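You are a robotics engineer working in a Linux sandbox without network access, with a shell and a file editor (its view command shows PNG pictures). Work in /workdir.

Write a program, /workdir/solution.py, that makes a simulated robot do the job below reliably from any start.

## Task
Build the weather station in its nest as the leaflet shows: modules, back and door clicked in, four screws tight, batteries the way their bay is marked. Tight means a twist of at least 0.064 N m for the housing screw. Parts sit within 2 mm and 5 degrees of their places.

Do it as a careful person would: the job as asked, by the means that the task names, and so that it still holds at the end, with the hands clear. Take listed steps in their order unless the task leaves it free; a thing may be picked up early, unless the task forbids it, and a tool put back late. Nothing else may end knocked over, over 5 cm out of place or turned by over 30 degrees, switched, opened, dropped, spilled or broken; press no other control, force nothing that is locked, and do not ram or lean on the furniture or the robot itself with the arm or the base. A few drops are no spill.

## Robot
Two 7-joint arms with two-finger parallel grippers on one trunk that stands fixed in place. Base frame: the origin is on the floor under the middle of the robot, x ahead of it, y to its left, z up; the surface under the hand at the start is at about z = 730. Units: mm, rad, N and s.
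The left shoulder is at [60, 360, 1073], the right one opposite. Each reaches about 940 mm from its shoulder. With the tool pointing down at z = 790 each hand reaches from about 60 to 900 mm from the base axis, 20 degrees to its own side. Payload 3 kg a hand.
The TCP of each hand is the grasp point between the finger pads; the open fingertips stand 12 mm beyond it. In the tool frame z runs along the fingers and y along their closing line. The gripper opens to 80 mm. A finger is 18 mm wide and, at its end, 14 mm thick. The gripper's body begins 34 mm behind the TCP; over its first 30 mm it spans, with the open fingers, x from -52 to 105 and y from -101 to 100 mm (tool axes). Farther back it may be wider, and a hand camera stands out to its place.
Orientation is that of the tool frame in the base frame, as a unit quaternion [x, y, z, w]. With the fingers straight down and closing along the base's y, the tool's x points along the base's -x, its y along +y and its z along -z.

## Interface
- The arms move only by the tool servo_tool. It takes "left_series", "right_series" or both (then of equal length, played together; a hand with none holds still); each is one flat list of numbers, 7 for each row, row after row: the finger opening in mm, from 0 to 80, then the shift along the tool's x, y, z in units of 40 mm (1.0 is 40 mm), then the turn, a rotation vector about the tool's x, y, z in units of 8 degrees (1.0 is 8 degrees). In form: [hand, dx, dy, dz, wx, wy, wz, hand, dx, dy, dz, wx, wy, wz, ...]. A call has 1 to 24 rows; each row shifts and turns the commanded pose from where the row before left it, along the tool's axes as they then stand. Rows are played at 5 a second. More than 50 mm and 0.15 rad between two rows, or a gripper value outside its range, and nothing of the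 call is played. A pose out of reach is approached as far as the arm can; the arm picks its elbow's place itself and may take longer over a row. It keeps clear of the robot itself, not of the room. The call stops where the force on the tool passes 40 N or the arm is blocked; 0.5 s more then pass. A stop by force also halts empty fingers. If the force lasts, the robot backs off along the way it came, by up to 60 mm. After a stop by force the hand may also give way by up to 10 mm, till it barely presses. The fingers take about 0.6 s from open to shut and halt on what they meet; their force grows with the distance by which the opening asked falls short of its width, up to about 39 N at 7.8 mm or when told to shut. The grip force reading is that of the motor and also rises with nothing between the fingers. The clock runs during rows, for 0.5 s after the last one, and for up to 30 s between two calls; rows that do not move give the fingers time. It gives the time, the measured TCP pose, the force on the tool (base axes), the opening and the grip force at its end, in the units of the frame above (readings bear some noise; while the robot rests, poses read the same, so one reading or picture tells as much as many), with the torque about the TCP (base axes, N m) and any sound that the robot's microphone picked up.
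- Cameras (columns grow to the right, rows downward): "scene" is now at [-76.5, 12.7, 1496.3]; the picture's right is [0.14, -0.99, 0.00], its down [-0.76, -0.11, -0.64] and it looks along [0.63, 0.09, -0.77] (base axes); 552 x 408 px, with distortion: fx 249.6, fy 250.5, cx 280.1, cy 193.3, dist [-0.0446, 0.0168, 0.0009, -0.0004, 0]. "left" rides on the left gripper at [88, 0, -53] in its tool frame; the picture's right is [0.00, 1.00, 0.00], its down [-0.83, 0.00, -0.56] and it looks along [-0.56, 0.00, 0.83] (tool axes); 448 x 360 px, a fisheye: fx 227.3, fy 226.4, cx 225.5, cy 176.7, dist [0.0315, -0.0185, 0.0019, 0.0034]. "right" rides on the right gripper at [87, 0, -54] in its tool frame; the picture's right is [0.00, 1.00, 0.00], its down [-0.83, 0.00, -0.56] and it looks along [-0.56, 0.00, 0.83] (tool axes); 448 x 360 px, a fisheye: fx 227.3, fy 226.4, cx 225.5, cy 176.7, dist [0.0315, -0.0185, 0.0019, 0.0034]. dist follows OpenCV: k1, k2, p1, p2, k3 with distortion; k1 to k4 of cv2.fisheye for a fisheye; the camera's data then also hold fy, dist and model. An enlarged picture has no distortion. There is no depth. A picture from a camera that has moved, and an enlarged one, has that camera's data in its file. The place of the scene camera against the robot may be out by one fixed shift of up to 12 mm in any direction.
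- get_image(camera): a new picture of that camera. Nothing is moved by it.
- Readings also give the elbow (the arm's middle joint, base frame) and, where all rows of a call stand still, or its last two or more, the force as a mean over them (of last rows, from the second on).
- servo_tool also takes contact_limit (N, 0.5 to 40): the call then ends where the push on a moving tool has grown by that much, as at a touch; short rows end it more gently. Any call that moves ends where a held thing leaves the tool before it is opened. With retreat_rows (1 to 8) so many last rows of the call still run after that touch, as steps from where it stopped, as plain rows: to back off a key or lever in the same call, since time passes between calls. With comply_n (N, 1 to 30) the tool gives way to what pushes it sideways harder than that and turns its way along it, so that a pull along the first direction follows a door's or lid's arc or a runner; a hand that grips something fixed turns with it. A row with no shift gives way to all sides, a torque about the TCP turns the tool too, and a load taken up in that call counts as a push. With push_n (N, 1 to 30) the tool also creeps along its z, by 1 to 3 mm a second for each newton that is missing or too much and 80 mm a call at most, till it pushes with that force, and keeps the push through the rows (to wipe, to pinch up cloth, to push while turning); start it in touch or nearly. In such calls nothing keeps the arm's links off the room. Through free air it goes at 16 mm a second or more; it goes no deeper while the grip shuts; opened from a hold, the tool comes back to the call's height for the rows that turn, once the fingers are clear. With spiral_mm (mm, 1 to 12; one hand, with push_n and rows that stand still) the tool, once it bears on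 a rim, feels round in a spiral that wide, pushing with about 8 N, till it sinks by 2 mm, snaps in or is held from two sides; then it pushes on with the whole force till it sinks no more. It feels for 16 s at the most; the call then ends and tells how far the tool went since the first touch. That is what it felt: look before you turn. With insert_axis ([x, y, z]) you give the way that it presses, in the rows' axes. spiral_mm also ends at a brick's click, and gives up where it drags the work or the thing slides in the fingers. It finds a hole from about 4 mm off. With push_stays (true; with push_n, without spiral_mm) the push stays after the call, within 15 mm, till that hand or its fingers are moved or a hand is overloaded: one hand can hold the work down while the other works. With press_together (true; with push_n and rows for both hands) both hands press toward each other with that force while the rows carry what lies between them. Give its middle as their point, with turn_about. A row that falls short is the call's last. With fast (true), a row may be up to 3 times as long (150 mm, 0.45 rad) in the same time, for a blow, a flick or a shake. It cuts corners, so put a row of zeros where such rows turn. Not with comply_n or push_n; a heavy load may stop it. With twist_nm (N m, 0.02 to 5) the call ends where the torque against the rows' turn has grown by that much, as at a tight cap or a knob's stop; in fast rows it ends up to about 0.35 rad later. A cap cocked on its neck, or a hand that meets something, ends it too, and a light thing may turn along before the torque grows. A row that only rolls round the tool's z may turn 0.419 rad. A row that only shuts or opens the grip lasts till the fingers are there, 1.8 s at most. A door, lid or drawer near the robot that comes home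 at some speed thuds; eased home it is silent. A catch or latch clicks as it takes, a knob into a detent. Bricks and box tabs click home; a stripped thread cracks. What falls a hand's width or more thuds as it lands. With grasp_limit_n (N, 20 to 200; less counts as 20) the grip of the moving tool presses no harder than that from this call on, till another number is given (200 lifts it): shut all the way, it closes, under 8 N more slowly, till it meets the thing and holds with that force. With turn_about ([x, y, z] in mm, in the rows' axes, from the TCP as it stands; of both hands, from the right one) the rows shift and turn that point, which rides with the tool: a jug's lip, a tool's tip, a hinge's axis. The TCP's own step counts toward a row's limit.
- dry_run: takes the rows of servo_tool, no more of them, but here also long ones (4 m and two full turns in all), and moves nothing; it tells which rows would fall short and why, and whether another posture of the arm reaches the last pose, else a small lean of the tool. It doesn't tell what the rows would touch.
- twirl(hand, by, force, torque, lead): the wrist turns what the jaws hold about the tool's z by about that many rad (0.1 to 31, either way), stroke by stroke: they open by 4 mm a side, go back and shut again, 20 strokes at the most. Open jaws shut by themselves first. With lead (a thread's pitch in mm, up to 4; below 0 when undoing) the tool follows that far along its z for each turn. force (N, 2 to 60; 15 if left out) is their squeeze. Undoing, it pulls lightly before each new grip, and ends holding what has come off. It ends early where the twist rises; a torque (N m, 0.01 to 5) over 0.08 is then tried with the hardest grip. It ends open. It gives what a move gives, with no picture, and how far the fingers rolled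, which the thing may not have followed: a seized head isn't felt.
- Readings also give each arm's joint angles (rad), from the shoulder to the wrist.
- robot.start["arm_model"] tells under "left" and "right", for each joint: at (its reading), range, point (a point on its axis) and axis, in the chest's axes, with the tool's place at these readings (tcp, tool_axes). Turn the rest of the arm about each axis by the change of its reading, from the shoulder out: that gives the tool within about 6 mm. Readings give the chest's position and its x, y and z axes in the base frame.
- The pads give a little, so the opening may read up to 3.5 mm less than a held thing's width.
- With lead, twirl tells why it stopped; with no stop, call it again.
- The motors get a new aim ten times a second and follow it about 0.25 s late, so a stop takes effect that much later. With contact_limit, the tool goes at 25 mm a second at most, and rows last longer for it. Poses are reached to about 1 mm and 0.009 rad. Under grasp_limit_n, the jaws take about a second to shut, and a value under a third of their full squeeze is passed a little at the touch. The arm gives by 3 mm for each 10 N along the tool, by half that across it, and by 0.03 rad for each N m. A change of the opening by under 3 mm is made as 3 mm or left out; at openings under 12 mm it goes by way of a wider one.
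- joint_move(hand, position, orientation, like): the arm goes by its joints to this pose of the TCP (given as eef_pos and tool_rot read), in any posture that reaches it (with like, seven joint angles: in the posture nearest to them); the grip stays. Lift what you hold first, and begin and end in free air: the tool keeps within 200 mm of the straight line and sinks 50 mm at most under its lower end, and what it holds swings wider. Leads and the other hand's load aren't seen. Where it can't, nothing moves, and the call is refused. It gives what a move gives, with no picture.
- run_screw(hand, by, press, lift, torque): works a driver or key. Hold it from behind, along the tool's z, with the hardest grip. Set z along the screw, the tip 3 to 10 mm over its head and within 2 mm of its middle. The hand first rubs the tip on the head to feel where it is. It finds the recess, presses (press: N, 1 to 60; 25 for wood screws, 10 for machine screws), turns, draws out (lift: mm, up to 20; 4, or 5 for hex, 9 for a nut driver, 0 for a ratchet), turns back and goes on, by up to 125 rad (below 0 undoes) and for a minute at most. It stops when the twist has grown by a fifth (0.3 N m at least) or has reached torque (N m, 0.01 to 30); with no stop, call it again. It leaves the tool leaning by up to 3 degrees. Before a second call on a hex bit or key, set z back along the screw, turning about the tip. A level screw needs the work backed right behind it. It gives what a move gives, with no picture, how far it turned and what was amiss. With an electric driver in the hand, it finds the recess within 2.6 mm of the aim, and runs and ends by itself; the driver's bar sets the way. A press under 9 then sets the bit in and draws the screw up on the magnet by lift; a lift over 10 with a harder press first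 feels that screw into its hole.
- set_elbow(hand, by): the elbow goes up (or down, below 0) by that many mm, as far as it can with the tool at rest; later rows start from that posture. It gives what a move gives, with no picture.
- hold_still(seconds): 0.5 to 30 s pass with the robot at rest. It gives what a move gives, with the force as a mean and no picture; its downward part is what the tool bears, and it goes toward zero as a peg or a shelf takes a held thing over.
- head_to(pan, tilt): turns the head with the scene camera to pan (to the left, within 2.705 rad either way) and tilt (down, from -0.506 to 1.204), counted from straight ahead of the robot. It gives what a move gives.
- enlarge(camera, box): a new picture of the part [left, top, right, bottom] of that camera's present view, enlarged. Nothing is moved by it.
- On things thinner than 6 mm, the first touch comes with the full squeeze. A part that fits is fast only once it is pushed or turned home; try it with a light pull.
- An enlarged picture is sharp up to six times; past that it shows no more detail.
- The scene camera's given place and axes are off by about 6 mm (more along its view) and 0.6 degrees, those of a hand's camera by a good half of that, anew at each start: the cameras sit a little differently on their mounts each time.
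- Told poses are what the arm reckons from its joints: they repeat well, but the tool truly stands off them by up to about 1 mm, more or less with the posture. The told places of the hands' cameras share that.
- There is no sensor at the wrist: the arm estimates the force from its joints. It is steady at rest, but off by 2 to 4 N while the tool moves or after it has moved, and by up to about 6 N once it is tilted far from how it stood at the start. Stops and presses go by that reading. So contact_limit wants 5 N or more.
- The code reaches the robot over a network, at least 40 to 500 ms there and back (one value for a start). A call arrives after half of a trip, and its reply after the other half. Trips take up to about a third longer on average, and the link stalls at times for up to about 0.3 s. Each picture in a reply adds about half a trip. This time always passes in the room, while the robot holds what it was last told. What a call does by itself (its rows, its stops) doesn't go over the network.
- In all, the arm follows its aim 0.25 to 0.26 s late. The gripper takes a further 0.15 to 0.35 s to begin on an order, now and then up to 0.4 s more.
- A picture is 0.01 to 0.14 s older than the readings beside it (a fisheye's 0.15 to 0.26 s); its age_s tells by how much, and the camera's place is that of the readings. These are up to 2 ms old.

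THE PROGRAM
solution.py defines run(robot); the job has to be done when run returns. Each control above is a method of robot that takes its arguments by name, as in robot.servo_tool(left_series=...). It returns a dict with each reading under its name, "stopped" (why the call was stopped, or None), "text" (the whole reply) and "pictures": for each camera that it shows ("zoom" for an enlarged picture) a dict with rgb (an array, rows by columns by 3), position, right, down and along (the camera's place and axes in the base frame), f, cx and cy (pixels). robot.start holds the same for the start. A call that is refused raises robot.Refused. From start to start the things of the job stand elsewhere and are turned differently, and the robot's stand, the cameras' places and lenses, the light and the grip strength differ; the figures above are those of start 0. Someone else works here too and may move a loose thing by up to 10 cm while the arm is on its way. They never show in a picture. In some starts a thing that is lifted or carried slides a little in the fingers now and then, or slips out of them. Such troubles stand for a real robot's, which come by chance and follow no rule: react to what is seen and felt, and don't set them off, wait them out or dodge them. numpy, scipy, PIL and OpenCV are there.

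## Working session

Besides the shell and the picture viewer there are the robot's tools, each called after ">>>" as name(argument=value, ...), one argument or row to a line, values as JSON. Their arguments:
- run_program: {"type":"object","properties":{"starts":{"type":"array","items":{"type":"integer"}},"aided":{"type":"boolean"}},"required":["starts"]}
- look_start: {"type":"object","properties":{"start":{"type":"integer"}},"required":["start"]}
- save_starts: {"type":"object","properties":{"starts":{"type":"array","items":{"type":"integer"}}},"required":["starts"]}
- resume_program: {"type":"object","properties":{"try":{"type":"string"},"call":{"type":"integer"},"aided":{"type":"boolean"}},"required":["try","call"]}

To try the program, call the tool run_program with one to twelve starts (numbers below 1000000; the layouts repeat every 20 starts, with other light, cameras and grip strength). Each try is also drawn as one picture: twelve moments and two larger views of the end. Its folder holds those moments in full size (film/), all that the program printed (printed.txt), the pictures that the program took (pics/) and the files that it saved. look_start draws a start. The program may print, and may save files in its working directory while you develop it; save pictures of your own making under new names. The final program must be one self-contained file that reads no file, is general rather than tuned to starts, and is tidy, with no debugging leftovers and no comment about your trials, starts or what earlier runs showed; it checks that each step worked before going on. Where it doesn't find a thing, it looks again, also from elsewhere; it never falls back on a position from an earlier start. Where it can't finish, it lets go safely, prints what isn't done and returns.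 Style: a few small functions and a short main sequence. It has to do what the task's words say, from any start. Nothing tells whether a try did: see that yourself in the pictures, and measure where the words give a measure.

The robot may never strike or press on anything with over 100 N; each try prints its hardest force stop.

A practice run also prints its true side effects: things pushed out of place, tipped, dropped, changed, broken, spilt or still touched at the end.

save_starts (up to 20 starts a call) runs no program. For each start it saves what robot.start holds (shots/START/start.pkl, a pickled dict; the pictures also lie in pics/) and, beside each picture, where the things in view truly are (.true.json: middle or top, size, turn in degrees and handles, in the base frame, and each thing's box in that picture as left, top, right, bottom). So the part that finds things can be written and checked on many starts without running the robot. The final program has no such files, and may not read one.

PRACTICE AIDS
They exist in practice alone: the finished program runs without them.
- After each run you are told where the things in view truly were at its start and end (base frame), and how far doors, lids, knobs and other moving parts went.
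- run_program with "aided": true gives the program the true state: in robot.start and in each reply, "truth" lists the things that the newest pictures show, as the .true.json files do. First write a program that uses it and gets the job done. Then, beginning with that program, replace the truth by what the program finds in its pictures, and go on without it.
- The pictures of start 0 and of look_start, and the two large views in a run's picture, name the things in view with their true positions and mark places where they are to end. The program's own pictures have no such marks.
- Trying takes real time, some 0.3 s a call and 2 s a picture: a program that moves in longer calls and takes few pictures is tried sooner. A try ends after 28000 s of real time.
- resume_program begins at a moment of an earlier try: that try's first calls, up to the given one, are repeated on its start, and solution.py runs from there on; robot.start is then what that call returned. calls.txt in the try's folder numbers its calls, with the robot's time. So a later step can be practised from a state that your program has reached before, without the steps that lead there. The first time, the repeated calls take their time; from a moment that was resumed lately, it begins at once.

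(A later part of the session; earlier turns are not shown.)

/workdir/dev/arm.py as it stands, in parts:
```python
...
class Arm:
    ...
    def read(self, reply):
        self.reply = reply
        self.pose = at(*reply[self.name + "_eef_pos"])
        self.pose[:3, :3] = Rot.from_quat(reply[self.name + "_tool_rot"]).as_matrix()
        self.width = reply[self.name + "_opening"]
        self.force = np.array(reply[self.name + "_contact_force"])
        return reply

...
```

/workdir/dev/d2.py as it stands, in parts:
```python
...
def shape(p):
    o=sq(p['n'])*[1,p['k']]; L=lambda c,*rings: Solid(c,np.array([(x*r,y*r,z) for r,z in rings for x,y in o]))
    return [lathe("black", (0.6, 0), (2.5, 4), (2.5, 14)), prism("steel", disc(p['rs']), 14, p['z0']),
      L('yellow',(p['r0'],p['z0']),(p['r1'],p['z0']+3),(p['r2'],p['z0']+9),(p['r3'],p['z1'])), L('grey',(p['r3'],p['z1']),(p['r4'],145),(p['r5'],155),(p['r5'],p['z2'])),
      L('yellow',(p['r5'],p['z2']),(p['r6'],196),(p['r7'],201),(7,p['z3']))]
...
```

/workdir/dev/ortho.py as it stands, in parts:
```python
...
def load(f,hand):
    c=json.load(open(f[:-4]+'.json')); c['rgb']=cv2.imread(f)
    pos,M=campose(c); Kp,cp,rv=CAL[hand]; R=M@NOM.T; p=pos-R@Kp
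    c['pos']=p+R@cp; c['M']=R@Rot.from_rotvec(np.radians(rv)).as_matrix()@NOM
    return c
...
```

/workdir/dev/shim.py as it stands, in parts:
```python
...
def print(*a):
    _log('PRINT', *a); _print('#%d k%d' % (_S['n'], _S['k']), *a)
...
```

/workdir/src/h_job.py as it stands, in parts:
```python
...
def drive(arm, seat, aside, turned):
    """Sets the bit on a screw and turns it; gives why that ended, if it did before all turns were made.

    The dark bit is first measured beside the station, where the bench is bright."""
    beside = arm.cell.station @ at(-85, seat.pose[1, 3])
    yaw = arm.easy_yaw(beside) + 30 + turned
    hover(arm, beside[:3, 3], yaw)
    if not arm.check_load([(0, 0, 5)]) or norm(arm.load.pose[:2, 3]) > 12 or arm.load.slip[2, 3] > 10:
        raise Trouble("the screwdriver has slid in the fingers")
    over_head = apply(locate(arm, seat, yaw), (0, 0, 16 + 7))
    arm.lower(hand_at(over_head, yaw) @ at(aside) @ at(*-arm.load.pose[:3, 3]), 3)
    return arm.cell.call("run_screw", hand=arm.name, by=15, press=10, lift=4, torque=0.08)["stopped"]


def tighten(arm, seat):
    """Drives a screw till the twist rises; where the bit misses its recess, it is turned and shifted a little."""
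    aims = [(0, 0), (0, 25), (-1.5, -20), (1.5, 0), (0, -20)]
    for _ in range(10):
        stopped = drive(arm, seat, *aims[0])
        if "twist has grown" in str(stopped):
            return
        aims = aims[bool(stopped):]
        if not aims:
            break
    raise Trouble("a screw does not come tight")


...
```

>>> run_program(
  starts=[780,781,782,783,784,785,786,787,788,789,790,791],
)

```text
start 780: the program ran to its end; ended at 2575 s after 1419 calls; force stops 0; side effects: none; picture: runs/076_start780/film.png
truly, at the start (base frame, mm): display glass middle [466.0, 350.0, 747.0], turned -90.0 degrees; backlight panel middle [550.0, 350.0, 747.0], turned -90.0 degrees; speaker middle [563.0, -278.0, 745.0], turned -109.0 degrees; main board middle [668.0, -195.0, 752.0], turned -90.0 degrees; key block middle [606.0, -220.0, 749.0], turned 24.0 degrees; radio module middle [673.0, -63.0, 745.0], turned -158.0 degrees; pressure module middle [626.0, -79.0, 744.0], turned 35.0 degrees; station back housing middle [668.0, 355.0, 750.0], turned -90.0 degrees; housing screw middle [468.0, 201.0, 750.0], turned -90.0 degrees; housing screw middle [461.0, -21.0, 741.0], turned 53.0 degrees; housing screw middle [472.0, 28.0, 741.0], turned 149.0 degrees; battery door middle [483.0, -160.0, 749.0], turned -90.0 degrees; black and copper battery middle [477.0, -90.0, 745.0], turned 124.0 degrees; black and copper battery middle [619.0, -320.0, 745.0], turned 78.0 degrees; battery cradle middle [473.0, -265.0, 742.0], turned -90.0 degrees; cover rest middle [483.0, -160.0, 742.0], turned -90.0 degrees
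truly, at the end (base frame, mm): display glass middle [568.0, 90.0, 750.0], turned -90.0 degrees; backlight panel middle [568.0, 90.0, 753.0], turned -90.0 degrees; speaker middle [568.0, -22.0, 756.0], turned -176.0 degrees; main board middle [568.0, 72.0, 763.0], turned -90.0 degrees; key block middle [568.0, 73.0, 770.0], turned 90.0 degrees; radio module middle [568.0, 44.0, 766.0], turned -89.0 degrees; pressure module middle [568.0, 16.0, 765.0], turned 0.0 degrees; station back housing middle [568.0, 75.0, 768.0], turned -90.0 degrees; housing screw middle [585.0, 181.0, 776.0], turned -82.0 degrees; housing screw middle [549.0, 181.0, 776.0], turned 128.0 degrees; battery door middle [567.0, 142.0, 781.0], turned -89.0 degrees; black and copper battery middle [558.0, 142.0, 770.0], turned -91.0 degrees; black and copper battery middle [576.0, 142.0, 770.0], turned -90.0 degrees; glass rest middle [508.0, 350.0, 742.0], turned -90.0 degrees; shield roof middle [645.0, 548.0, 738.0], turned -90.0 degrees; battery cradle middle [473.0, -265.0, 742.0], turned -90.0 degrees
The weather station is built.

start 781: the program ran to its end; ended at 2648 s after 1504 calls; force stops 0; side effects: none; picture: runs/076_start781/film.png
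truly, at the start (base frame, mm): display glass middle [516.0, 350.0, 747.0], turned -90.0 degrees; backlight panel middle [600.0, 350.0, 747.0], turned -90.0 degrees; speaker middle [590.0, -265.0, 745.0], turned 125.0 degrees; main board middle [718.0, -195.0, 752.0], turned -90.0 degrees; key block middle [623.0, -225.0, 749.0], turned -90.0 degrees; radio module middle [516.0, -68.0, 745.0], turned 117.0 degrees; pressure module middle [794.0, -195.0, 737.0], turned 163.0 degrees; station back housing middle [718.0, 355.0, 750.0], turned -90.0 degrees; housing screw middle [518.0, 201.0, 750.0], turned -90.0 degrees; housing screw middle [518.0, 167.0, 750.0], turned -90.0 degrees; housing screw middle [533.0, -6.0, 741.0], turned -132.0 degrees; housing screw middle [545.0, 82.0, 741.0], turned 90.0 degrees; battery door middle [533.0, -160.0, 749.0], turned -90.0 degrees; black and copper battery middle [603.0, -329.0, 745.0], turned 155.0 degrees; black and copper battery middle [725.0, -62.0, 745.0], turned 65.0 degrees; screw rack middle [518.0, 150.0, 743.0], turned 0.0 degrees
truly, at the end (base frame, mm): display glass middle [618.0, 90.0, 750.0], turned -90.0 degrees; backlight panel middle [618.0, 90.0, 753.0], turned -90.0 degrees; speaker middle [618.0, -22.0, 756.0], turned 59.0 degrees; main board middle [618.0, 72.0, 763.0], turned -90.0 degrees; key block middle [618.0, 73.0, 770.0], turned -90.0 degrees; radio module middle [618.0, 44.0, 766.0], turned -90.0 degrees; pressure module middle [618.0, 16.0, 765.0], turned 90.0 degrees; station back housing middle [618.0, 75.0, 768.0], turned -90.0 degrees; housing screw middle [600.0, 181.0, 776.0], turned -153.0 degrees; housing screw middle [636.0, 181.0, 776.0], turned -58.0 degrees; battery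 door middle [618.0, 142.0, 781.0], turned -90.0 degrees; black and copper battery middle [609.0, 142.0, 771.0], turned -90.0 degrees; black and copper battery middle [627.0, 142.0, 770.0], turned -90.0 degrees; glass rest middle [558.0, 350.0, 742.0], turned -90.0 degrees; battery cradle middle [523.0, -265.0, 742.0], turned -90.0 degrees; shield roof middle [695.0, 548.0, 738.0], turned -90.0 degrees
The weather station is built.

start 782: the program ran to its end; ended at 2864 s after 1934 calls; force stops 0; side effects: none; picture: runs/076_start782/film.png
truly, at the start (base frame, mm): display glass middle [416.0, 300.0, 747.0], turned -90.0 degrees; backlight panel middle [500.0, 300.0, 747.0], turned -90.0 degrees; speaker middle [506.0, -340.0, 745.0], turned 28.0 degrees; main board middle [618.0, -245.0, 752.0], turned -90.0 degrees; key block middle [531.0, -260.0, 749.0], turned -80.0 degrees; radio module middle [406.0, -400.0, 741.0], turned 6.0 degrees; pressure module middle [374.0, -392.0, 737.0], turned -179.0 degrees; station back housing middle [670.0, 335.0, 747.0], turned 8.0 degrees; housing screw middle [436.0, -50.0, 741.0], turned 97.0 degrees; housing screw middle [418.0, 117.0, 750.0], turned -90.0 degrees; housing screw middle [442.0, 31.0, 741.0], turned 162.0 degrees; housing screw middle [411.0, -52.0, 741.0], turned -157.0 degrees; battery door middle [433.0, -210.0, 749.0], turned -90.0 degrees; black and copper battery middle [665.0, -108.0, 745.0], turned 3.0 degrees; black and copper battery middle [355.0, -204.0, 745.0], turned -46.0 degrees; circuit board rest middle [618.0, -245.0, 742.0], turned -90.0 degrees
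truly, at the end (base frame, mm): display glass middle [519.0, 41.0, 750.0], turned -90.0 degrees; backlight panel middle [518.0, 41.0, 753.0], turned -90.0 degrees; speaker middle [519.0, -71.0, 756.0], turned 16.0 degrees; main board middle [518.0, 23.0, 763.0], turned -90.0 degrees; key block middle [518.0, 24.0, 770.0], turned -90.0 degrees; radio module middle [518.0, -5.0, 766.0], turned -90.0 degrees; pressure module middle [518.0, -33.0, 765.0], turned 180.0 degrees; station back housing middle [519.0, 26.0, 768.0], turned -90.0 degrees; housing screw middle [501.0, 132.0, 776.0], turned 109.0 degrees; housing screw middle [547.0, -70.0, 776.0], turned -102.0 degrees; housing screw middle [537.0, 132.0, 776.0], turned 41.0 degrees; housing screw middle [491.0, -70.0, 776.0], turned -100.0 degrees; battery door middle [519.0, 93.0, 781.0], turned -90.0 degrees; black and copper battery middle [528.0, 93.0, 770.0], turned -90.0 degrees; black and copper battery middle [510.0, 93.0, 770.0], turned -90.0 degrees; battery cradle middle [423.0, -315.0, 742.0], turned -90.0 degrees
Trying again: the fingers have no room at the screw.
Trying again: the right hand was stopped: stopped in row 4 (right hand): the held thing left the tool; the commanded pose is now the measured one.
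Trying again: the right hand was stopped: stopped in row 7 (right hand): the held thing left the tool; the commanded pose is now the measured one.
Trying again: the screwdriver has slid in the fingers.
Trying again: the right hand was stopped: stopped in row 5 (right hand): the held thing left the tool; the commanded pose is now the measured one.
The weather station is built.

start 783: the program ran to its end; ended at 2256 s after 1500 calls; force stops 0; side effects: none; picture: runs/076_start783/film.png
truly, at the start (base frame, mm): display glass middle [516.0, 200.0, 747.0], turned -90.0 degrees; backlight panel middle [600.0, 200.0, 747.0], turned -90.0 degrees; speaker middle [638.0, -434.0, 745.0], turned -113.0 degrees; main board middle [718.0, -345.0, 752.0], turned -90.0 degrees; key block middle [592.0, -415.0, 749.0], turned -157.0 degrees; radio module middle [733.0, -68.0, 745.0], turned 61.0 degrees; pressure module middle [443.0, -310.0, 744.0], turned -33.0 degrees; station back housing middle [718.0, 205.0, 750.0], turned -90.0 degrees; housing screw middle [518.0, 51.0, 750.0], turned -90.0 degrees; housing screw middle [518.0, 17.0, 750.0], turned -90.0 degrees; housing screw middle [521.0, -137.0, 741.0], turned -173.0 degrees; housing screw middle [534.0, -98.0, 741.0], turned -123.0 degrees; battery door middle [533.0, -310.0, 749.0], turned -90.0 degrees; black and copper battery middle [504.0, -482.0, 745.0], turned 176.0 degrees; black and copper battery middle [581.0, -304.0, 745.0], turned -76.0 degrees; cover rest middle [533.0, -310.0, 742.0], turned -90.0 degrees
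truly, at the end (base frame, mm): display glass middle [618.0, -61.0, 750.0], turned -90.0 degrees; backlight panel middle [618.0, -60.0, 753.0], turned -90.0 degrees; speaker middle [617.0, -173.0, 756.0], turned 155.0 degrees; main board middle [618.0, -79.0, 763.0], turned -90.0 degrees; key block middle [617.0, -77.0, 770.0], turned -90.0 degrees; radio module middle [617.0, -107.0, 766.0], turned -91.0 degrees; pressure module middle [617.0, -135.0, 765.0], turned 90.0 degrees; station back housing middle [618.0, -76.0, 768.0], turned -90.0 degrees; housing screw middle [636.0, 30.0, 776.0], turned -103.0 degrees; housing screw middle [600.0, 30.0, 776.0], turned -105.0 degrees; battery door middle [618.0, -9.0, 781.0], turned -90.0 degrees; black and copper battery middle [609.0, -9.0, 770.0], turned -90.0 degrees; black and copper battery middle [627.0, -9.0, 771.0], turned -90.0 degrees; battery cradle middle [523.0, -415.0, 742.0], turned -90.0 degrees; cover rest middle [533.0, -310.0, 742.0], turned -90.0 degrees; blue plug middle [674.0, -550.0, 736.0], turned 0.0 degrees
The weather station is built.

start 784: the program ran to its end; ended at 2600 s after 1739 calls; force stops 0; side effects: none; picture: runs/076_start784/film.png
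truly, at the start (base frame, mm): display glass middle [566.0, 250.0, 747.0], turned -90.0 degrees; backlight panel middle [650.0, 250.0, 747.0], turned -90.0 degrees; speaker middle [673.0, -385.0, 745.0], turned -90.0 degrees; main board middle [768.0, -295.0, 752.0], turned -90.0 degrees; key block middle [644.0, -337.0, 749.0], turned -179.0 degrees; radio module middle [799.0, -1.0, 745.0], turned -24.0 degrees; pressure module middle [781.0, -404.0, 744.0], turned 37.0 degrees; station back housing middle [768.0, 255.0, 750.0], turned -90.0 degrees; housing screw middle [575.0, -119.0, 741.0], turned 160.0 degrees; housing screw middle [556.0, -33.0, 741.0], turned -139.0 degrees; housing screw middle [571.0, -85.0, 741.0], turned 108.0 degrees; housing screw middle [554.0, -55.0, 741.0], turned 147.0 degrees; battery door middle [583.0, -260.0, 749.0], turned -90.0 degrees; black and copper battery middle [706.0, -259.0, 745.0], turned 107.0 degrees; black and copper battery middle [584.0, -423.0, 745.0], turned 148.0 degrees; battery cradle middle [573.0, -365.0, 742.0], turned -90.0 degrees
truly, at the end (base frame, mm): display glass middle [668.0, -10.0, 750.0], turned -90.0 degrees; backlight panel middle [669.0, -10.0, 753.0], turned -90.0 degrees; speaker middle [668.0, -122.0, 756.0], turned 179.0 degrees; main board middle [668.0, -29.0, 763.0], turned -90.0 degrees; key block middle [668.0, -28.0, 770.0], turned -90.0 degrees; radio module middle [668.0, -57.0, 766.0], turned -91.0 degrees; pressure module middle [668.0, -85.0, 765.0], turned 0.0 degrees; station back housing middle [668.0, -25.0, 768.0], turned -90.0 degrees; housing screw middle [696.0, -121.0, 776.0], turned 118.0 degrees; housing screw middle [687.0, 81.0, 776.0], turned -92.0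 degrees; housing screw middle [640.0, -121.0, 776.0], turned 110.0 degrees; housing screw middle [651.0, 81.0, 776.0], turned -70.0 degrees; battery door middle [668.0, 42.0, 781.0], turned -90.0 degrees; black and copper battery middle [677.0, 42.0, 771.0], turned -90.0 degrees; black and copper battery middle [659.0, 42.0, 770.0], turned -91.0 degrees; battery cradle middle [573.0, -365.0, 742.0], turned -90.0 degrees
Trying again: the fingers have no room at the screw.
Trying again: the fingers have no room at the screw.
Trying again: the fingers have no room at the screw.
The weather station is built.

start 785: the program ran to its end; ended at 2688 s after 1855 calls; force stops 0; side effects: none; picture: runs/076_start785/film.png
truly, at the start (base frame, mm): display glass middle [566.0, 200.0, 747.0], turned -90.0 degrees; backlight panel middle [650.0, 200.0, 747.0], turned -90.0 degrees; speaker middle [701.0, -419.0, 745.0], turned 100.0 degrees; main board middle [768.0, -345.0, 752.0], turned -90.0 degrees; key block middle [673.0, -375.0, 749.0], turned -90.0 degrees; radio module middle [806.0, -80.0, 745.0], turned -81.0 degrees; pressure module middle [630.0, -497.0, 736.0], turned -70.0 degrees; station back housing middle [830.0, 264.0, 748.0], turned 176.0 degrees; battery door middle [583.0, -310.0, 749.0], turned -90.0 degrees; black and copper battery middle [633.0, -320.0, 745.0], turned -115.0 degrees; black and copper battery middle [524.0, -315.0, 745.0], turned 122.0 degrees; battery cradle middle [573.0, -415.0, 742.0], turned -90.0 degrees; cover rest middle [583.0, -310.0, 742.0], turned -90.0 degrees; screw rack middle [568.0, 0.0, 743.0], turned 0.0 degrees; cross screwdriver middle [518.0, -160.0, 753.0], turned -90.0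 degrees; glass rest middle [608.0, 200.0, 742.0], turned -90.0 degrees
truly, at the end (base frame, mm): display glass middle [667.0, -59.0, 750.0], turned -90.0 degrees; backlight panel middle [667.0, -59.0, 753.0], turned -90.0 degrees; speaker middle [667.0, -171.0, 756.0], turned 72.0 degrees; main board middle [668.0, -77.0, 763.0], turned -90.0 degrees; key block middle [667.0, -76.0, 770.0], turned -90.0 degrees; radio module middle [667.0, -105.0, 766.0], turned -90.0 degrees; pressure module middle [667.0, -133.0, 765.0], turned -91.0 degrees; station back housing middle [667.0, -74.0, 768.0], turned -90.0 degrees; housing screw middle [686.0, 32.0, 776.0], turned 155.0 degrees; housing screw middle [650.0, 32.0, 776.0], turned -63.0 degrees; battery door middle [668.0, -7.0, 781.0], turned -90.0 degrees; black and copper battery middle [677.0, -7.0, 771.0], turned -90.0 degrees; black and copper battery middle [659.0, -7.0, 771.0], turned -90.0 degrees; battery cradle middle [573.0, -415.0, 742.0], turned -90.0 degrees; cover rest middle [583.0, -310.0, 742.0], turned -90.0 degrees; blue plug middle [724.0, -550.0, 736.0], turned 0.0 degrees
Trying again: the right hand was stopped: stopped in row 4 (right hand): the held thing left the tool; the commanded pose is now the measured one.
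Trying again: the right hand was stopped: stopped in row 8 (right hand): the held thing left the tool; the commanded pose is now the measured one.
The weather station is built.

start 786: the program ran to its end; ended at 3280 s after 1744 calls; force stops 0; side effects: none; picture: runs/076_start786/film.png
truly, at the start (base frame, mm): display glass middle [516.0, 250.0, 747.0], turned -90.0 degrees; backlight panel middle [600.0, 250.0, 747.0], turned -90.0 degrees; speaker middle [646.0, -362.0, 745.0], turned 107.0 degrees; main board middle [718.0, -295.0, 752.0], turned -90.0 degrees; key block middle [602.0, -357.0, 749.0], turned -32.0 degrees; radio module middle [785.0, -270.0, 743.0], turned 140.0 degrees; pressure module middle [430.0, -394.0, 744.0], turned 147.0 degrees; station back housing middle [718.0, 255.0, 750.0], turned -90.0 degrees; battery door middle [533.0, -260.0, 749.0], turned -90.0 degrees; black and copper battery middle [734.0, -152.0, 745.0], turned -158.0 degrees; black and copper battery middle [577.0, -465.0, 737.0], turned 128.0 degrees; battery cradle middle [523.0, -365.0, 742.0], turned -90.0 degrees; cover rest middle [533.0, -260.0, 742.0], turned -90.0 degrees; screw rack middle [518.0, 50.0, 743.0], turned 0.0 degrees; station front housing middle [618.0, -25.0, 761.0], turned -90.0 degrees; assembly nest middle [618.0, -25.0, 746.0], turned -90.0 degrees
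truly, at the end (base frame, mm): display glass middle [618.0, -8.0, 750.0], turned -90.0 degrees; backlight panel middle [619.0, -9.0, 753.0], turned -90.0 degrees; speaker middle [619.0, -120.0, 756.0], turned 51.0 degrees; main board middle [618.0, -26.0, 763.0], turned -90.0 degrees; key block middle [618.0, -25.0, 770.0], turned 90.0 degrees; radio module middle [618.0, -54.0, 766.0], turned -90.0 degrees; pressure module middle [618.0, -82.0, 765.0], turned -89.0 degrees; station back housing middle [619.0, -24.0, 768.0], turned -90.0 degrees; housing screw middle [636.0, 82.0, 776.0], turned -165.0 degrees; housing screw middle [600.0, 82.0, 776.0], turned 110.0 degrees; battery door middle [618.0, 43.0, 781.0], turned -90.0 degrees; black and copper battery middle [628.0, 43.0, 770.0], turned -91.0 degrees; black and copper battery middle [609.0, 43.0, 770.0], turned -90.0 degrees; battery cradle middle [523.0, -365.0, 742.0], turned -90.0 degrees; blue plug middle [674.0, -500.0, 736.0], turned 0.0 degrees; cover rest middle [533.0, -260.0, 742.0], turned -90.0 degrees
Trying again: the left hand was stopped: stopped in row 4 (left hand): the held thing left the tool; the commanded pose is now the measured one.
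Trying again: the right hand was stopped: stopped in row 7 (right hand): the held thing left the tool; the commanded pose is now the measured one.
Trying again: the right hand was stopped: stopped in row 8 (right hand): the held thing left the tool; the commanded pose is now the measured one.
The weather station is built.

start 787: the program ran to its end; ended at 3329 s after 1848 calls; force stops 0; side effects: none; picture: runs/076_start787/film.png
truly, at the start (base frame, mm): display glass middle [516.0, 350.0, 747.0], turned -90.0 degrees; backlight panel middle [600.0, 350.0, 747.0], turned -90.0 degrees; speaker middle [623.0, -285.0, 745.0], turned -90.0 degrees; main board middle [718.0, -195.0, 752.0], turned -90.0 degrees; key block middle [623.0, -225.0, 749.0], turned -90.0 degrees; radio module middle [762.0, 93.0, 745.0], turned -33.0 degrees; pressure module middle [772.0, -27.0, 744.0], turned 145.0 degrees; station back housing middle [718.0, 355.0, 750.0], turned -90.0 degrees; housing screw middle [506.0, 11.0, 741.0], turned 174.0 degrees; battery door middle [533.0, -160.0, 749.0], turned -90.0 degrees; black and copper battery middle [455.0, -287.0, 745.0], turned 121.0 degrees; black and copper battery middle [445.0, -218.0, 745.0], turned 9.0 degrees; screw rack middle [518.0, 150.0, 743.0], turned 0.0 degrees; glass rest middle [558.0, 350.0, 742.0], turned -90.0 degrees; battery cradle middle [523.0, -265.0, 742.0], turned -90.0 degrees; cover rest middle [533.0, -160.0, 742.0], turned -90.0 degrees
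truly, at the end (base frame, mm): display glass middle [618.0, 91.0, 750.0], turned -90.0 degrees; backlight panel middle [617.0, 91.0, 753.0], turned -90.0 degrees; speaker middle [618.0, -21.0, 756.0], turned -141.0 degrees; main board middle [617.0, 73.0, 763.0], turned -90.0 degrees; key block middle [617.0, 74.0, 770.0], turned -90.0 degrees; radio module middle [617.0, 45.0, 766.0], turned -89.0 degrees; pressure module middle [617.0, 17.0, 765.0], turned -90.0 degrees; station back housing middle [617.0, 75.0, 768.0], turned -90.0 degrees; housing screw middle [635.0, 181.0, 776.0], turned -51.0 degrees; housing screw middle [599.0, 181.0, 776.0], turned -105.0 degrees; battery door middle [617.0, 142.0, 781.0], turned -89.0 degrees; black and copper battery middle [608.0, 142.0, 770.0], turned -89.0 degrees; black and copper battery middle [626.0, 142.0, 770.0], turned -90.0 degrees; glass rest middle [558.0, 350.0, 742.0], turned -90.0 degrees; battery cradle middle [523.0, -265.0, 742.0], turned -90.0 degrees; shield roof middle [695.0, 548.0, 738.0], turned -90.0 degrees
Trying again: the screwdriver has slid in the fingers.
The weather station is built.

start 788: the program ran to its end; ended at 3173 s after 1872 calls; force stops 0; side effects: none; picture: runs/076_start788/film.png
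truly, at the start (base frame, mm): display glass middle [566.0, 200.0, 747.0], turned -90.0 degrees; backlight panel middle [650.0, 200.0, 747.0], turned -90.0 degrees; speaker middle [702.0, -443.0, 745.0], turned -71.0 degrees; main board middle [768.0, -345.0, 752.0], turned -90.0 degrees; key block middle [644.0, -380.0, 749.0], turned -76.0 degrees; radio module middle [799.0, -105.0, 745.0], turned 54.0 degrees; pressure module middle [506.0, -499.0, 737.0], turned 100.0 degrees; station back housing middle [768.0, 205.0, 750.0], turned -90.0 degrees; battery door middle [583.0, -310.0, 749.0], turned -90.0 degrees; black and copper battery middle [509.0, -356.0, 745.0], turned -130.0 degrees; black and copper battery middle [711.0, -389.0, 745.0], turned -88.0 degrees; battery cradle middle [573.0, -415.0, 742.0], turned -90.0 degrees; cover rest middle [583.0, -310.0, 742.0], turned -90.0 degrees; screw rack middle [568.0, 0.0, 743.0], turned 0.0 degrees; cross screwdriver middle [518.0, -160.0, 753.0], turned -90.0 degrees; glass rest middle [608.0, 200.0, 742.0], turned -90.0 degrees
truly, at the end (base frame, mm): display glass middle [668.0, -59.0, 750.0], turned -90.0 degrees; backlight panel middle [668.0, -59.0, 753.0], turned -90.0 degrees; speaker middle [667.0, -171.0, 756.0], turned -166.0 degrees; main board middle [668.0, -77.0, 763.0], turned -91.0 degrees; key block middle [668.0, -76.0, 770.0], turned -91.0 degrees; radio module middle [668.0, -105.0, 766.0], turned -90.0 degrees; pressure module middle [668.0, -133.0, 765.0], turned 89.0 degrees; station back housing middle [668.0, -74.0, 768.0], turned -90.0 degrees; housing screw middle [651.0, 32.0, 776.0], turned -173.0 degrees; housing screw middle [687.0, 32.0, 776.0], turned -95.0 degrees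; battery door middle [668.0, -7.0, 781.0], turned -90.0 degrees; black and copper battery middle [678.0, -7.0, 771.0], turned -90.0 degrees; black and copper battery middle [659.0, -7.0, 770.0], turned -91.0 degrees; battery cradle middle [573.0, -415.0, 742.0], turned -90.0 degrees; cover rest middle [583.0, -310.0, 742.0], turned -90.0 degrees; blue plug middle [724.0, -550.0, 736.0], turned 0.0 degrees
The weather station is built.

start 789: the program ran to its end; ended at 2740 s after 1647 calls; force stops 1, the hardest at 40 N; side effects: none; picture: runs/076_start789/film.png
truly, at the start (base frame, mm): display glass middle [466.0, 200.0, 747.0], turned -90.0 degrees; backlight panel middle [550.0, 200.0, 747.0], turned -90.0 degrees; speaker middle [590.0, -437.0, 745.0], turned 44.0 degrees; main board middle [668.0, -345.0, 752.0], turned -90.0 degrees; key block middle [573.0, -375.0, 749.0], turned -90.0 degrees; radio module middle [639.0, -243.0, 745.0], turned 51.0 degrees; pressure module middle [702.0, -70.0, 744.0], turned -157.0 degrees; station back housing middle [668.0, 205.0, 750.0], turned -90.0 degrees; housing screw middle [468.0, 51.0, 750.0], turned -90.0 degrees; housing screw middle [470.0, -82.0, 741.0], turned -68.0 degrees; housing screw middle [479.0, -137.0, 741.0], turned -100.0 degrees; housing screw middle [495.0, -57.0, 741.0], turned -118.0 degrees; battery door middle [483.0, -310.0, 749.0], turned -90.0 degrees; black and copper battery middle [417.0, -324.0, 745.0], turned 68.0 degrees; black and copper battery middle [411.0, -402.0, 745.0], turned -148.0 degrees; circuit board rest middle [668.0, -345.0, 742.0], turned -90.0 degrees
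truly, at the end (base frame, mm): display glass middle [567.0, -60.0, 750.0], turned -90.0 degrees; backlight panel middle [567.0, -60.0, 753.0], turned -90.0 degrees; speaker middle [568.0, -172.0, 756.0], turned -10.0 degrees; main board middle [568.0, -78.0, 763.0], turned -90.0 degrees; key block middle [567.0, -77.0, 770.0], turned -90.0 degrees; radio module middle [568.0, -106.0, 766.0], turned -90.0 degrees; station back housing middle [568.0, -75.0, 768.0], turned -90.0 degrees; housing screw middle [586.0, 31.0, 776.0], turned -4.0 degrees; housing screw middle [550.0, 31.0, 776.0], turned 55.0 degrees; battery door middle [568.0, -8.0, 781.0], turned -90.0 degrees; black and copper battery middle [577.0, -8.0, 770.0], turned -90.0 degrees; black and copper battery middle [559.0, -8.0, 771.0], turned -91.0 degrees; battery cradle middle [473.0, -415.0, 742.0], turned -90.0 degrees; cover rest middle [483.0, -310.0, 742.0], turned -90.0 degrees; blue plug middle [624.0, -550.0, 736.0], turned 0.0 degrees; spacer middle [634.0, 500.0, 743.0], turned -90.0 degrees
Trying again: the fingers have no room at the screw.
Trying again: the fingers have no room at the screw.
Trying again: the right hand was stopped: stopped in row 2 (right hand): the force on the tool passed its limit at 40 N (the readings are from after the stop); the commanded pose is now the measured one.
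The weather station is built.

start 790: the program ran to its end; ended at 2077 s after 1395 calls; force stops 0; side effects: none; picture: runs/076_start790/film.png
truly, at the start (base frame, mm): display glass middle [516.0, 200.0, 747.0], turned -90.0 degrees; backlight panel middle [600.0, 200.0, 747.0], turned -90.0 degrees; speaker middle [638.0, -421.0, 745.0], turned 41.0 degrees; main board middle [718.0, -345.0, 752.0], turned -90.0 degrees; key block middle [623.0, -375.0, 749.0], turned -90.0 degrees; radio module middle [640.0, -478.0, 745.0], turned 89.0 degrees; station back housing middle [718.0, 205.0, 750.0], turned -90.0 degrees; battery door middle [533.0, -310.0, 749.0], turned -90.0 degrees; black and copper battery middle [455.0, -294.0, 745.0], turned 8.0 degrees; black and copper battery middle [583.0, -474.0, 745.0], turned 163.0 degrees; battery cradle middle [523.0, -415.0, 742.0], turned -90.0 degrees; cover rest middle [533.0, -310.0, 742.0], turned -90.0 degrees; screw rack middle [518.0, 0.0, 743.0], turned 0.0 degrees; cross screwdriver middle [468.0, -160.0, 753.0], turned -90.0 degrees; glass rest middle [558.0, 200.0, 742.0], turned -90.0 degrees; station front housing middle [618.0, -75.0, 761.0], turned -90.0 degrees
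truly, at the end (base frame, mm): display glass middle [618.0, -60.0, 750.0], turned -90.0 degrees; backlight panel middle [618.0, -60.0, 753.0], turned -90.0 degrees; speaker middle [618.0, -172.0, 756.0], turned -48.0 degrees; main board middle [618.0, -78.0, 763.0], turned -90.0 degrees; key block middle [619.0, -77.0, 770.0], turned -90.0 degrees; radio module middle [618.0, -106.0, 766.0], turned -90.0 degrees; station back housing middle [618.0, -75.0, 768.0], turned -90.0 degrees; housing screw middle [637.0, 31.0, 776.0], turned -57.0 degrees; housing screw middle [601.0, 31.0, 776.0], turned -7.0 degrees; battery door middle [618.0, -8.0, 781.0], turned -90.0 degrees; black and copper battery middle [609.0, -8.0, 770.0], turned -92.0 degrees; black and copper battery middle [627.0, -8.0, 770.0], turned -90.0 degrees; battery cradle middle [523.0, -415.0, 742.0], turned -90.0 degrees; cover rest middle [533.0, -310.0, 742.0], turned -90.0 degrees; blue plug middle [674.0, -550.0, 736.0], turned 0.0 degrees; spacer middle [684.0, 500.0, 743.0], turned -90.0 degrees
The weather station is built.

start 791: the program ran to its end; ended at 3168 s after 1856 calls; force stops 1, the hardest at 40 N; side effects: none; picture: runs/076_start791/film.png
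truly, at the start (base frame, mm): display glass middle [516.0, 350.0, 747.0], turned -90.0 degrees; backlight panel middle [600.0, 350.0, 747.0], turned -90.0 degrees; speaker middle [561.0, -217.0, 745.0], turned 8.0 degrees; main board middle [718.0, -195.0, 752.0], turned -90.0 degrees; key block middle [642.0, -266.0, 749.0], turned -128.0 degrees; radio module middle [443.0, -173.0, 745.0], turned 69.0 degrees; pressure module middle [531.0, -105.0, 744.0], turned -27.0 degrees; station back housing middle [718.0, 355.0, 750.0], turned -90.0 degrees; housing screw middle [535.0, 17.0, 741.0], turned -150.0 degrees; housing screw middle [518.0, 167.0, 750.0], turned -90.0 degrees; housing screw middle [543.0, 83.0, 741.0], turned -150.0 degrees; housing screw middle [517.0, 52.0, 741.0], turned 174.0 degrees; battery door middle [533.0, -160.0, 749.0], turned -90.0 degrees; black and copper battery middle [554.0, -349.0, 742.0], turned 61.0 degrees; black and copper battery middle [700.0, -307.0, 745.0], turned 67.0 degrees; cover rest middle [533.0, -160.0, 742.0], turned -90.0 degrees
truly, at the end (base frame, mm): display glass middle [619.0, 90.0, 750.0], turned -90.0 degrees; backlight panel middle [619.0, 90.0, 753.0], turned -90.0 degrees; speaker middle [618.0, -23.0, 756.0], turned -44.0 degrees; main board middle [618.0, 72.0, 763.0], turned -90.0 degrees; key block middle [618.0, 72.0, 770.0], turned -90.0 degrees; radio module middle [618.0, 44.0, 766.0], turned -90.0 degrees; pressure module middle [618.0, 16.0, 765.0], turned 0.0 degrees; station back housing middle [618.0, 74.0, 768.0], turned -90.0 degrees; housing screw middle [636.0, 180.0, 776.0], turned 5.0 degrees; housing screw middle [600.0, 180.0, 776.0], turned -102.0 degrees; battery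 door middle [618.0, 141.0, 781.0], turned -90.0 degrees; black and copper battery middle [627.0, 141.0, 771.0], turned -90.0 degrees; black and copper battery middle [609.0, 141.0, 771.0], turned -91.0 degrees; glass rest middle [558.0, 350.0, 742.0], turned -90.0 degrees; battery cradle middle [523.0, -265.0, 742.0], turned -90.0 degrees; shield roof middle [695.0, 548.0, 738.0], turned -90.0 degrees
Trying again: the left hand was stopped: stopped in row 2 (left hand): the force on the tool passed its limit at 40 N (the readings are from after the stop); the commanded pose is now the measured one.
Trying again: the right hand was stopped: stopped in row 4 (right hand): the held thing left the tool; the commanded pose is now the measured one.
Trying again: the fingers have no room at the screwdriver.
The weather station is built.
```

```bash
cd /workdir && ls runs/076_start780 runs/076_start780/film && ls runs/076_start780/pics | tail -5 && cat dev/pics.py
```

```text
runs/076_start780:
calls.txt
film
film.png
pics
printed.txt
solution.py

runs/076_start780/film:
00_0s.png
01_45s.png
02_126s.png
03_202s.png
04_404s.png
05_619s.png
06_850s.png
07_1049s.png
08_1436s.png
09_1765s.png
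10_2341s.png
11_2575s.png
932_zoom.png
952_zoom.json
952_zoom.png
999_zoom.json
999_zoom.png
import sys,glob,os,cv2,numpy as np
run=sys.argv[1]; H=int(sys.argv[2]); cols=int(sys.argv[3])
calls=[int(l.split()[0]) for l in open(f'/workdir/runs/{run}/calls.txt') if 'enlarge' in l]
pics=sorted(glob.glob(f'/workdir/runs/{run}/pics/*_zoom.png'),key=lambda p:int(os.path.basename(p).split('_')[0]))
m=dict(zip(calls,pics)); ims=[]; ns=[]
for a in sys.argv[4:]:
    if '-' in a: lo,hi=map(int,a.split('-')); ns+=[c for c in m if lo<=c<=hi]
    else: ns.append(min(m,key=lambda c:abs(c-int(a))))
for n in ns:
    im=cv2.imread(m[n]); k=H/max(im.shape[:2]); im=cv2.resize(im,None,fx=k,fy=k,interpolation=cv2.INTER_AREA if k<1 else cv2.INTER_CUBIC)[:H,:H]
    im=np.pad(im,((0,H-im.shape[0]),(0,H-im.shape[1]),(0,0)))
    cv2.putText(im,str(n),(3,14),0,.5,(0,0,0),3); cv2.putText(im,str(n),(3,14),0,.5,(0,255,255),1); ims.append(im)
ims+=[ims[0]*0]*(-len(ims)%cols)
cv2.imwrite('/workdir/dev/m.png',np.vstack([np.hstack(ims[i:i+cols]) for i in range(0,len(ims),cols)]))
```

View /workdir/runs/076_start780/film.png

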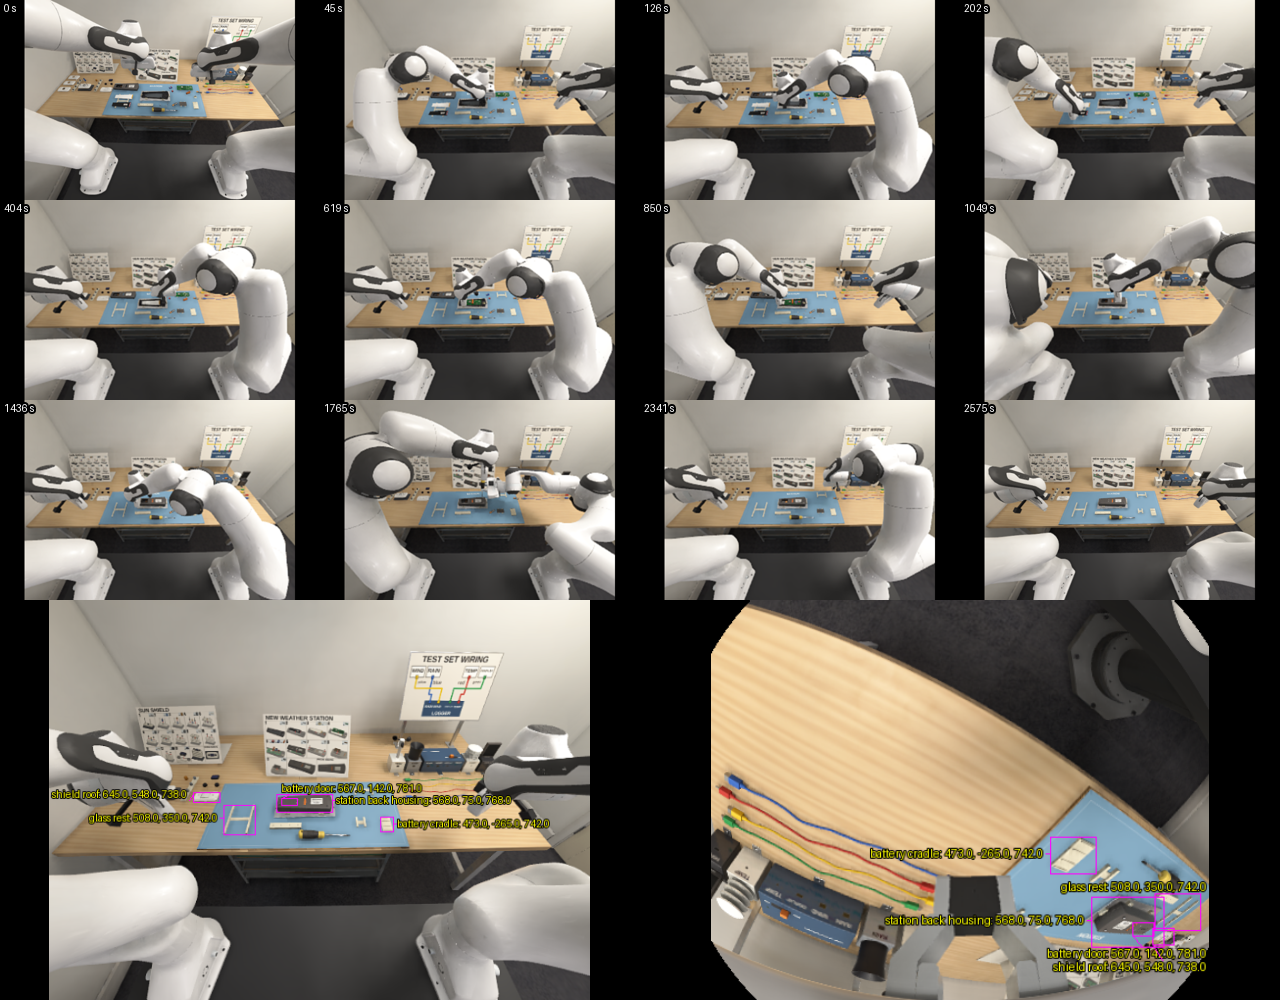

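```bash
cd /workdir && cat > dev/ends.py <<'E'
import sys,glob,os,cv2,numpy as np
ims=[]
for d in sorted(glob.glob(f'/workdir/runs/{sys.argv[1]}_*')):
    pics=sorted(glob.glob(d+'/pics/*_zoom.png'),key=lambda p:int(os.path.basename(p).split('_')[0]))
    L=open(d+'/calls.txt').read().splitlines()
    print(os.path.basename(d),len(pics),'run_screw',sum('run_screw' in l for l in L),'twist',sum('twist has grown' in l for l in L))
    for p in (pics[-4],pics[-2]):
        im=cv2.imread(p); H=260; k=H/max(im.shape[:2]); im=cv2.resize(im,None,fx=k,fy=k,interpolation=cv2.INTER_AREA)[:H,:H]
        im=np.pad(im,((0,H-im.shape[0]),(0,H-im.shape[1]),(0,0)))
        cv2.putText(im,d[-3:],(3,14),0,.5,(0,0,0),3); cv2.putText(im,d[-3:],(3,14),0,.5,(0,255,255),1); ims.append(im)
cols=6
ims+=[ims[0]*0]*(-len(ims)%cols)
cv2.imwrite('/workdir/dev/m.png',np.vstack([np.hstack(ims[i:i+cols]) for i in range(0,len(ims),cols)]))
E
python3 dev/ends.py 076; grep run_screw runs/076_start780/calls.txt | cut -c1-250
```

```text
076_start780 388 run_screw 6 twist 0
076_start781 405 run_screw 7 twist 0
076_start782 485 run_screw 5 twist 0
076_start783 412 run_screw 5 twist 0
076_start784 444 run_screw 4 twist 0
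076_start785 467 run_screw 4 twist 0
076_start786 443 run_screw 5 twist 0
076_start787 454 run_screw 11 twist 0
076_start788 488 run_screw 4 twist 0
076_start789 435 run_screw 5 twist 0
076_start790 374 run_screw 4 twist 0
076_start791 482 run_screw 4 twist 0
1085 1860.3 s run_screw
1096 1929.5 s run_screw
1107 1969.3 s run_screw
1118 2038.1 s run_screw
1129 2110.4 s run_screw
1140 2140.2 s run_screw
```

View /workdir/dev/m.png

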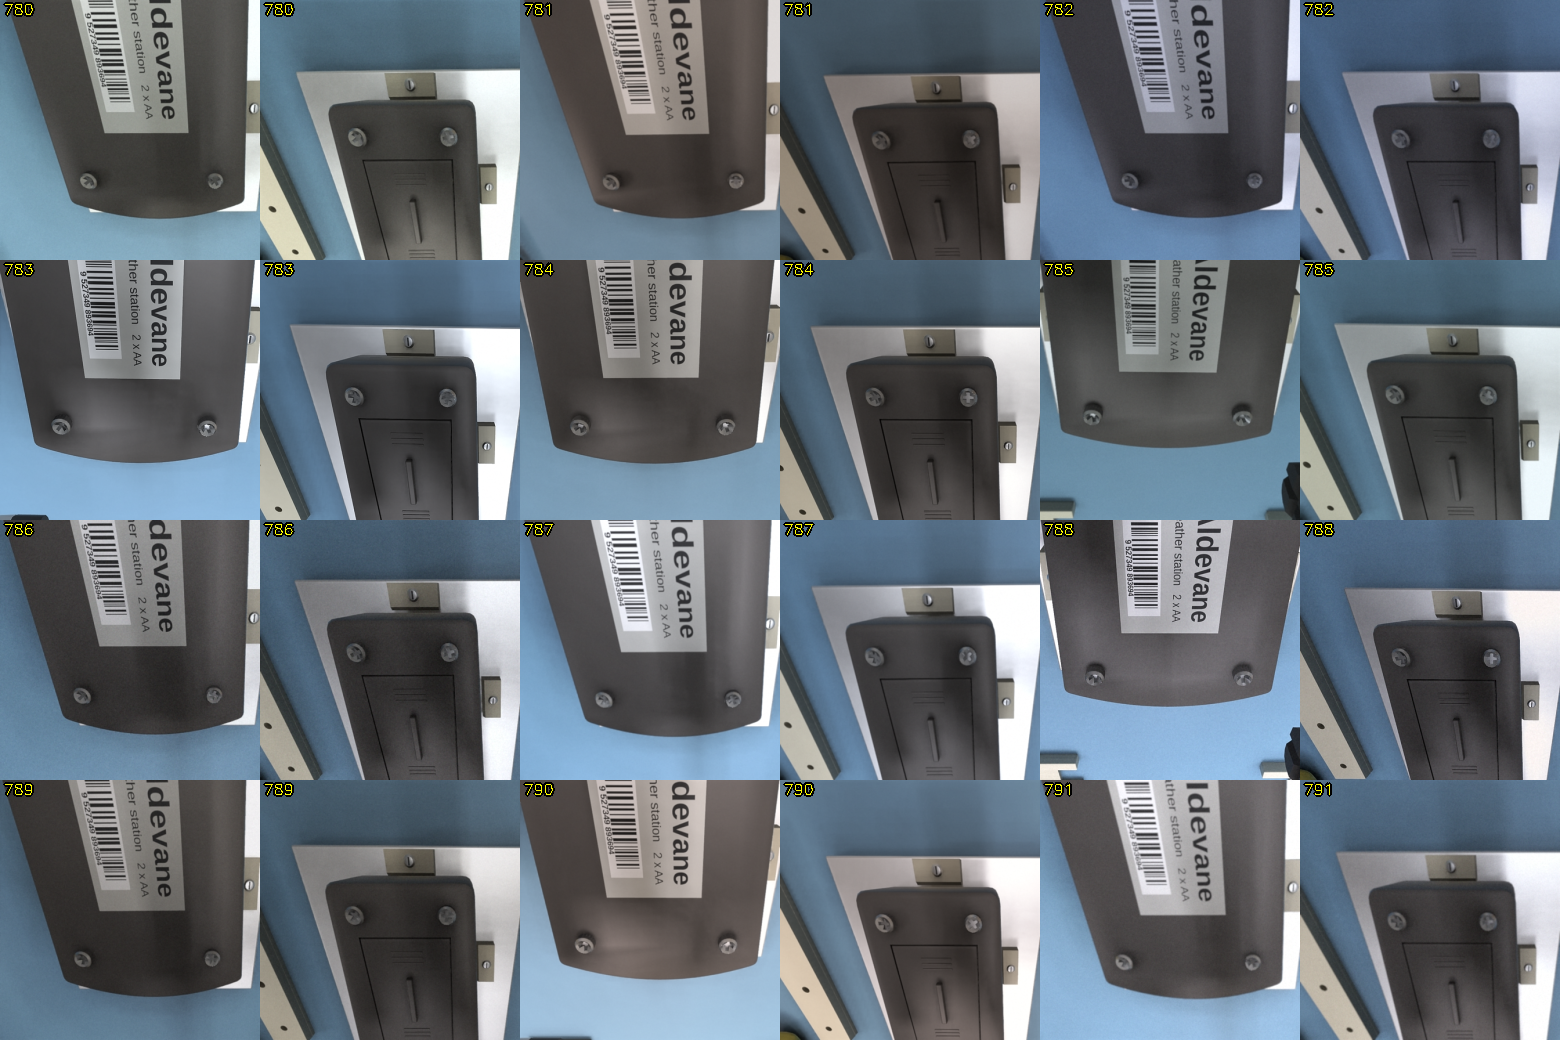

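```bash
cd /workdir && cat runs/076_start780/pics/999_zoom.json | head -c 600; echo; cat > dev/ends2.py <<'E'
import sys,glob,os,cv2,json,numpy as np
ST={int(k):v for k,v in json.load(open('/workdir/dev/stations.json')).items()}
def top(p,mid,hx,hy,g=0.4):
    c=json.load(open(p[:-3]+'json')); im=cv2.imread(p)
    xs=np.arange(-hx,hx,g); ys=np.arange(hy,-hy,-g)
    P=np.dstack(np.broadcast_arrays(xs+mid[0],ys[:,None]+mid[1],mid[2]))-c['position']
    z=P@c['along']; f=c.get('f',c.get('fx'))
    u=P@c['right']/z*f+c['cx']; v=P@c['down']/z*f+c['cy']
    ok=((u>0)&(v>0)&(u<im.shape[1])&(v<im.shape[0])&(z>0)).mean()
    return cv2.remap(im,np.float32(u),np.float32(v),cv2.INTER_LINEAR),ok,z.mean()
rows=[]
for d in sorted(glob.glob(f'/workdir/runs/{sys.argv[1]}_*')):
    sx,sy=ST[int(d.split('start')[1])%20]
    pics=sorted(glob.glob(d+'/pics/*_zoom.png'),key=lambda p:int(os.path.basename(p).split('_')[0]))
    bay=[];brd=[]
    for p in pics[100:]:
        im,ok,z=top(p,(sx,sy+66.5,768),24,34,1.5)
        if ok>0.97 and z<300:
            b,g,r=np.float32(im).transpose(2,0,1)
            if ((r>1.5*b)&(r>70)&(r>1.15*g)).mean()>0.04 and ((g>1.3*r)).mean()<0.02: bay.append(p)
        im,ok,z=top(p,(sx,sy-75,765),26,26,1.5)
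        if ok>0.9 and z<300:
            b,g,r=np.float32(im).transpose(2,0,1)
            if (g>1.3*r).mean()>0.05 and ((g>1.3*r)&(g>1.15*b)).mean()>0.04: brd.append(p)
    t=[top(bay[0],(sx,sy+66.5,763),26,45)[0],top(bay[-1],(sx,sy+66.5,775),26,45)[0],top(brd[-1],(sx,sy-72,767),36,45)[0]]
    im=np.hstack(t); cv2.putText(im,d[-3:],(3,14),0,.5,(0,0,0),3); cv2.putText(im,d[-3:],(3,14),0,.5,(0,255,255),1); rows.append(np.pad(im,((0,4),(0,14),(0,0))))
cols=3
rows+=[rows[0]*0]*(-len(rows)%cols)
cv2.imwrite('/workdir/dev/m.png',np.vstack([np.hstack(rows[i:i+cols]) for i in range(0,len(rows),cols)]))
E
echo '{"0":[568,75],"1":[618,75],"2":[518,25],"3":[618,-75],"4":[668,-25],"5":[668,-75],"6":[618,-25],"7":[618,75],"8":[668,-75],"9":[568,-75],"10":[618,-75],"11":[618,75]}' > dev/stations.json; python3 dev/ends2.py 076
```

```text
{"position": [386.1, 122.9, 947.9], "right": [0.5838, 0.8118, -0.0042], "down": [0.6737, -0.4815, 0.5606], "along": [0.4531, -0.3302, -0.828], "f": 226.3, "cx": 234.9, "cy": 321.2, "age_s": 0.223}
```

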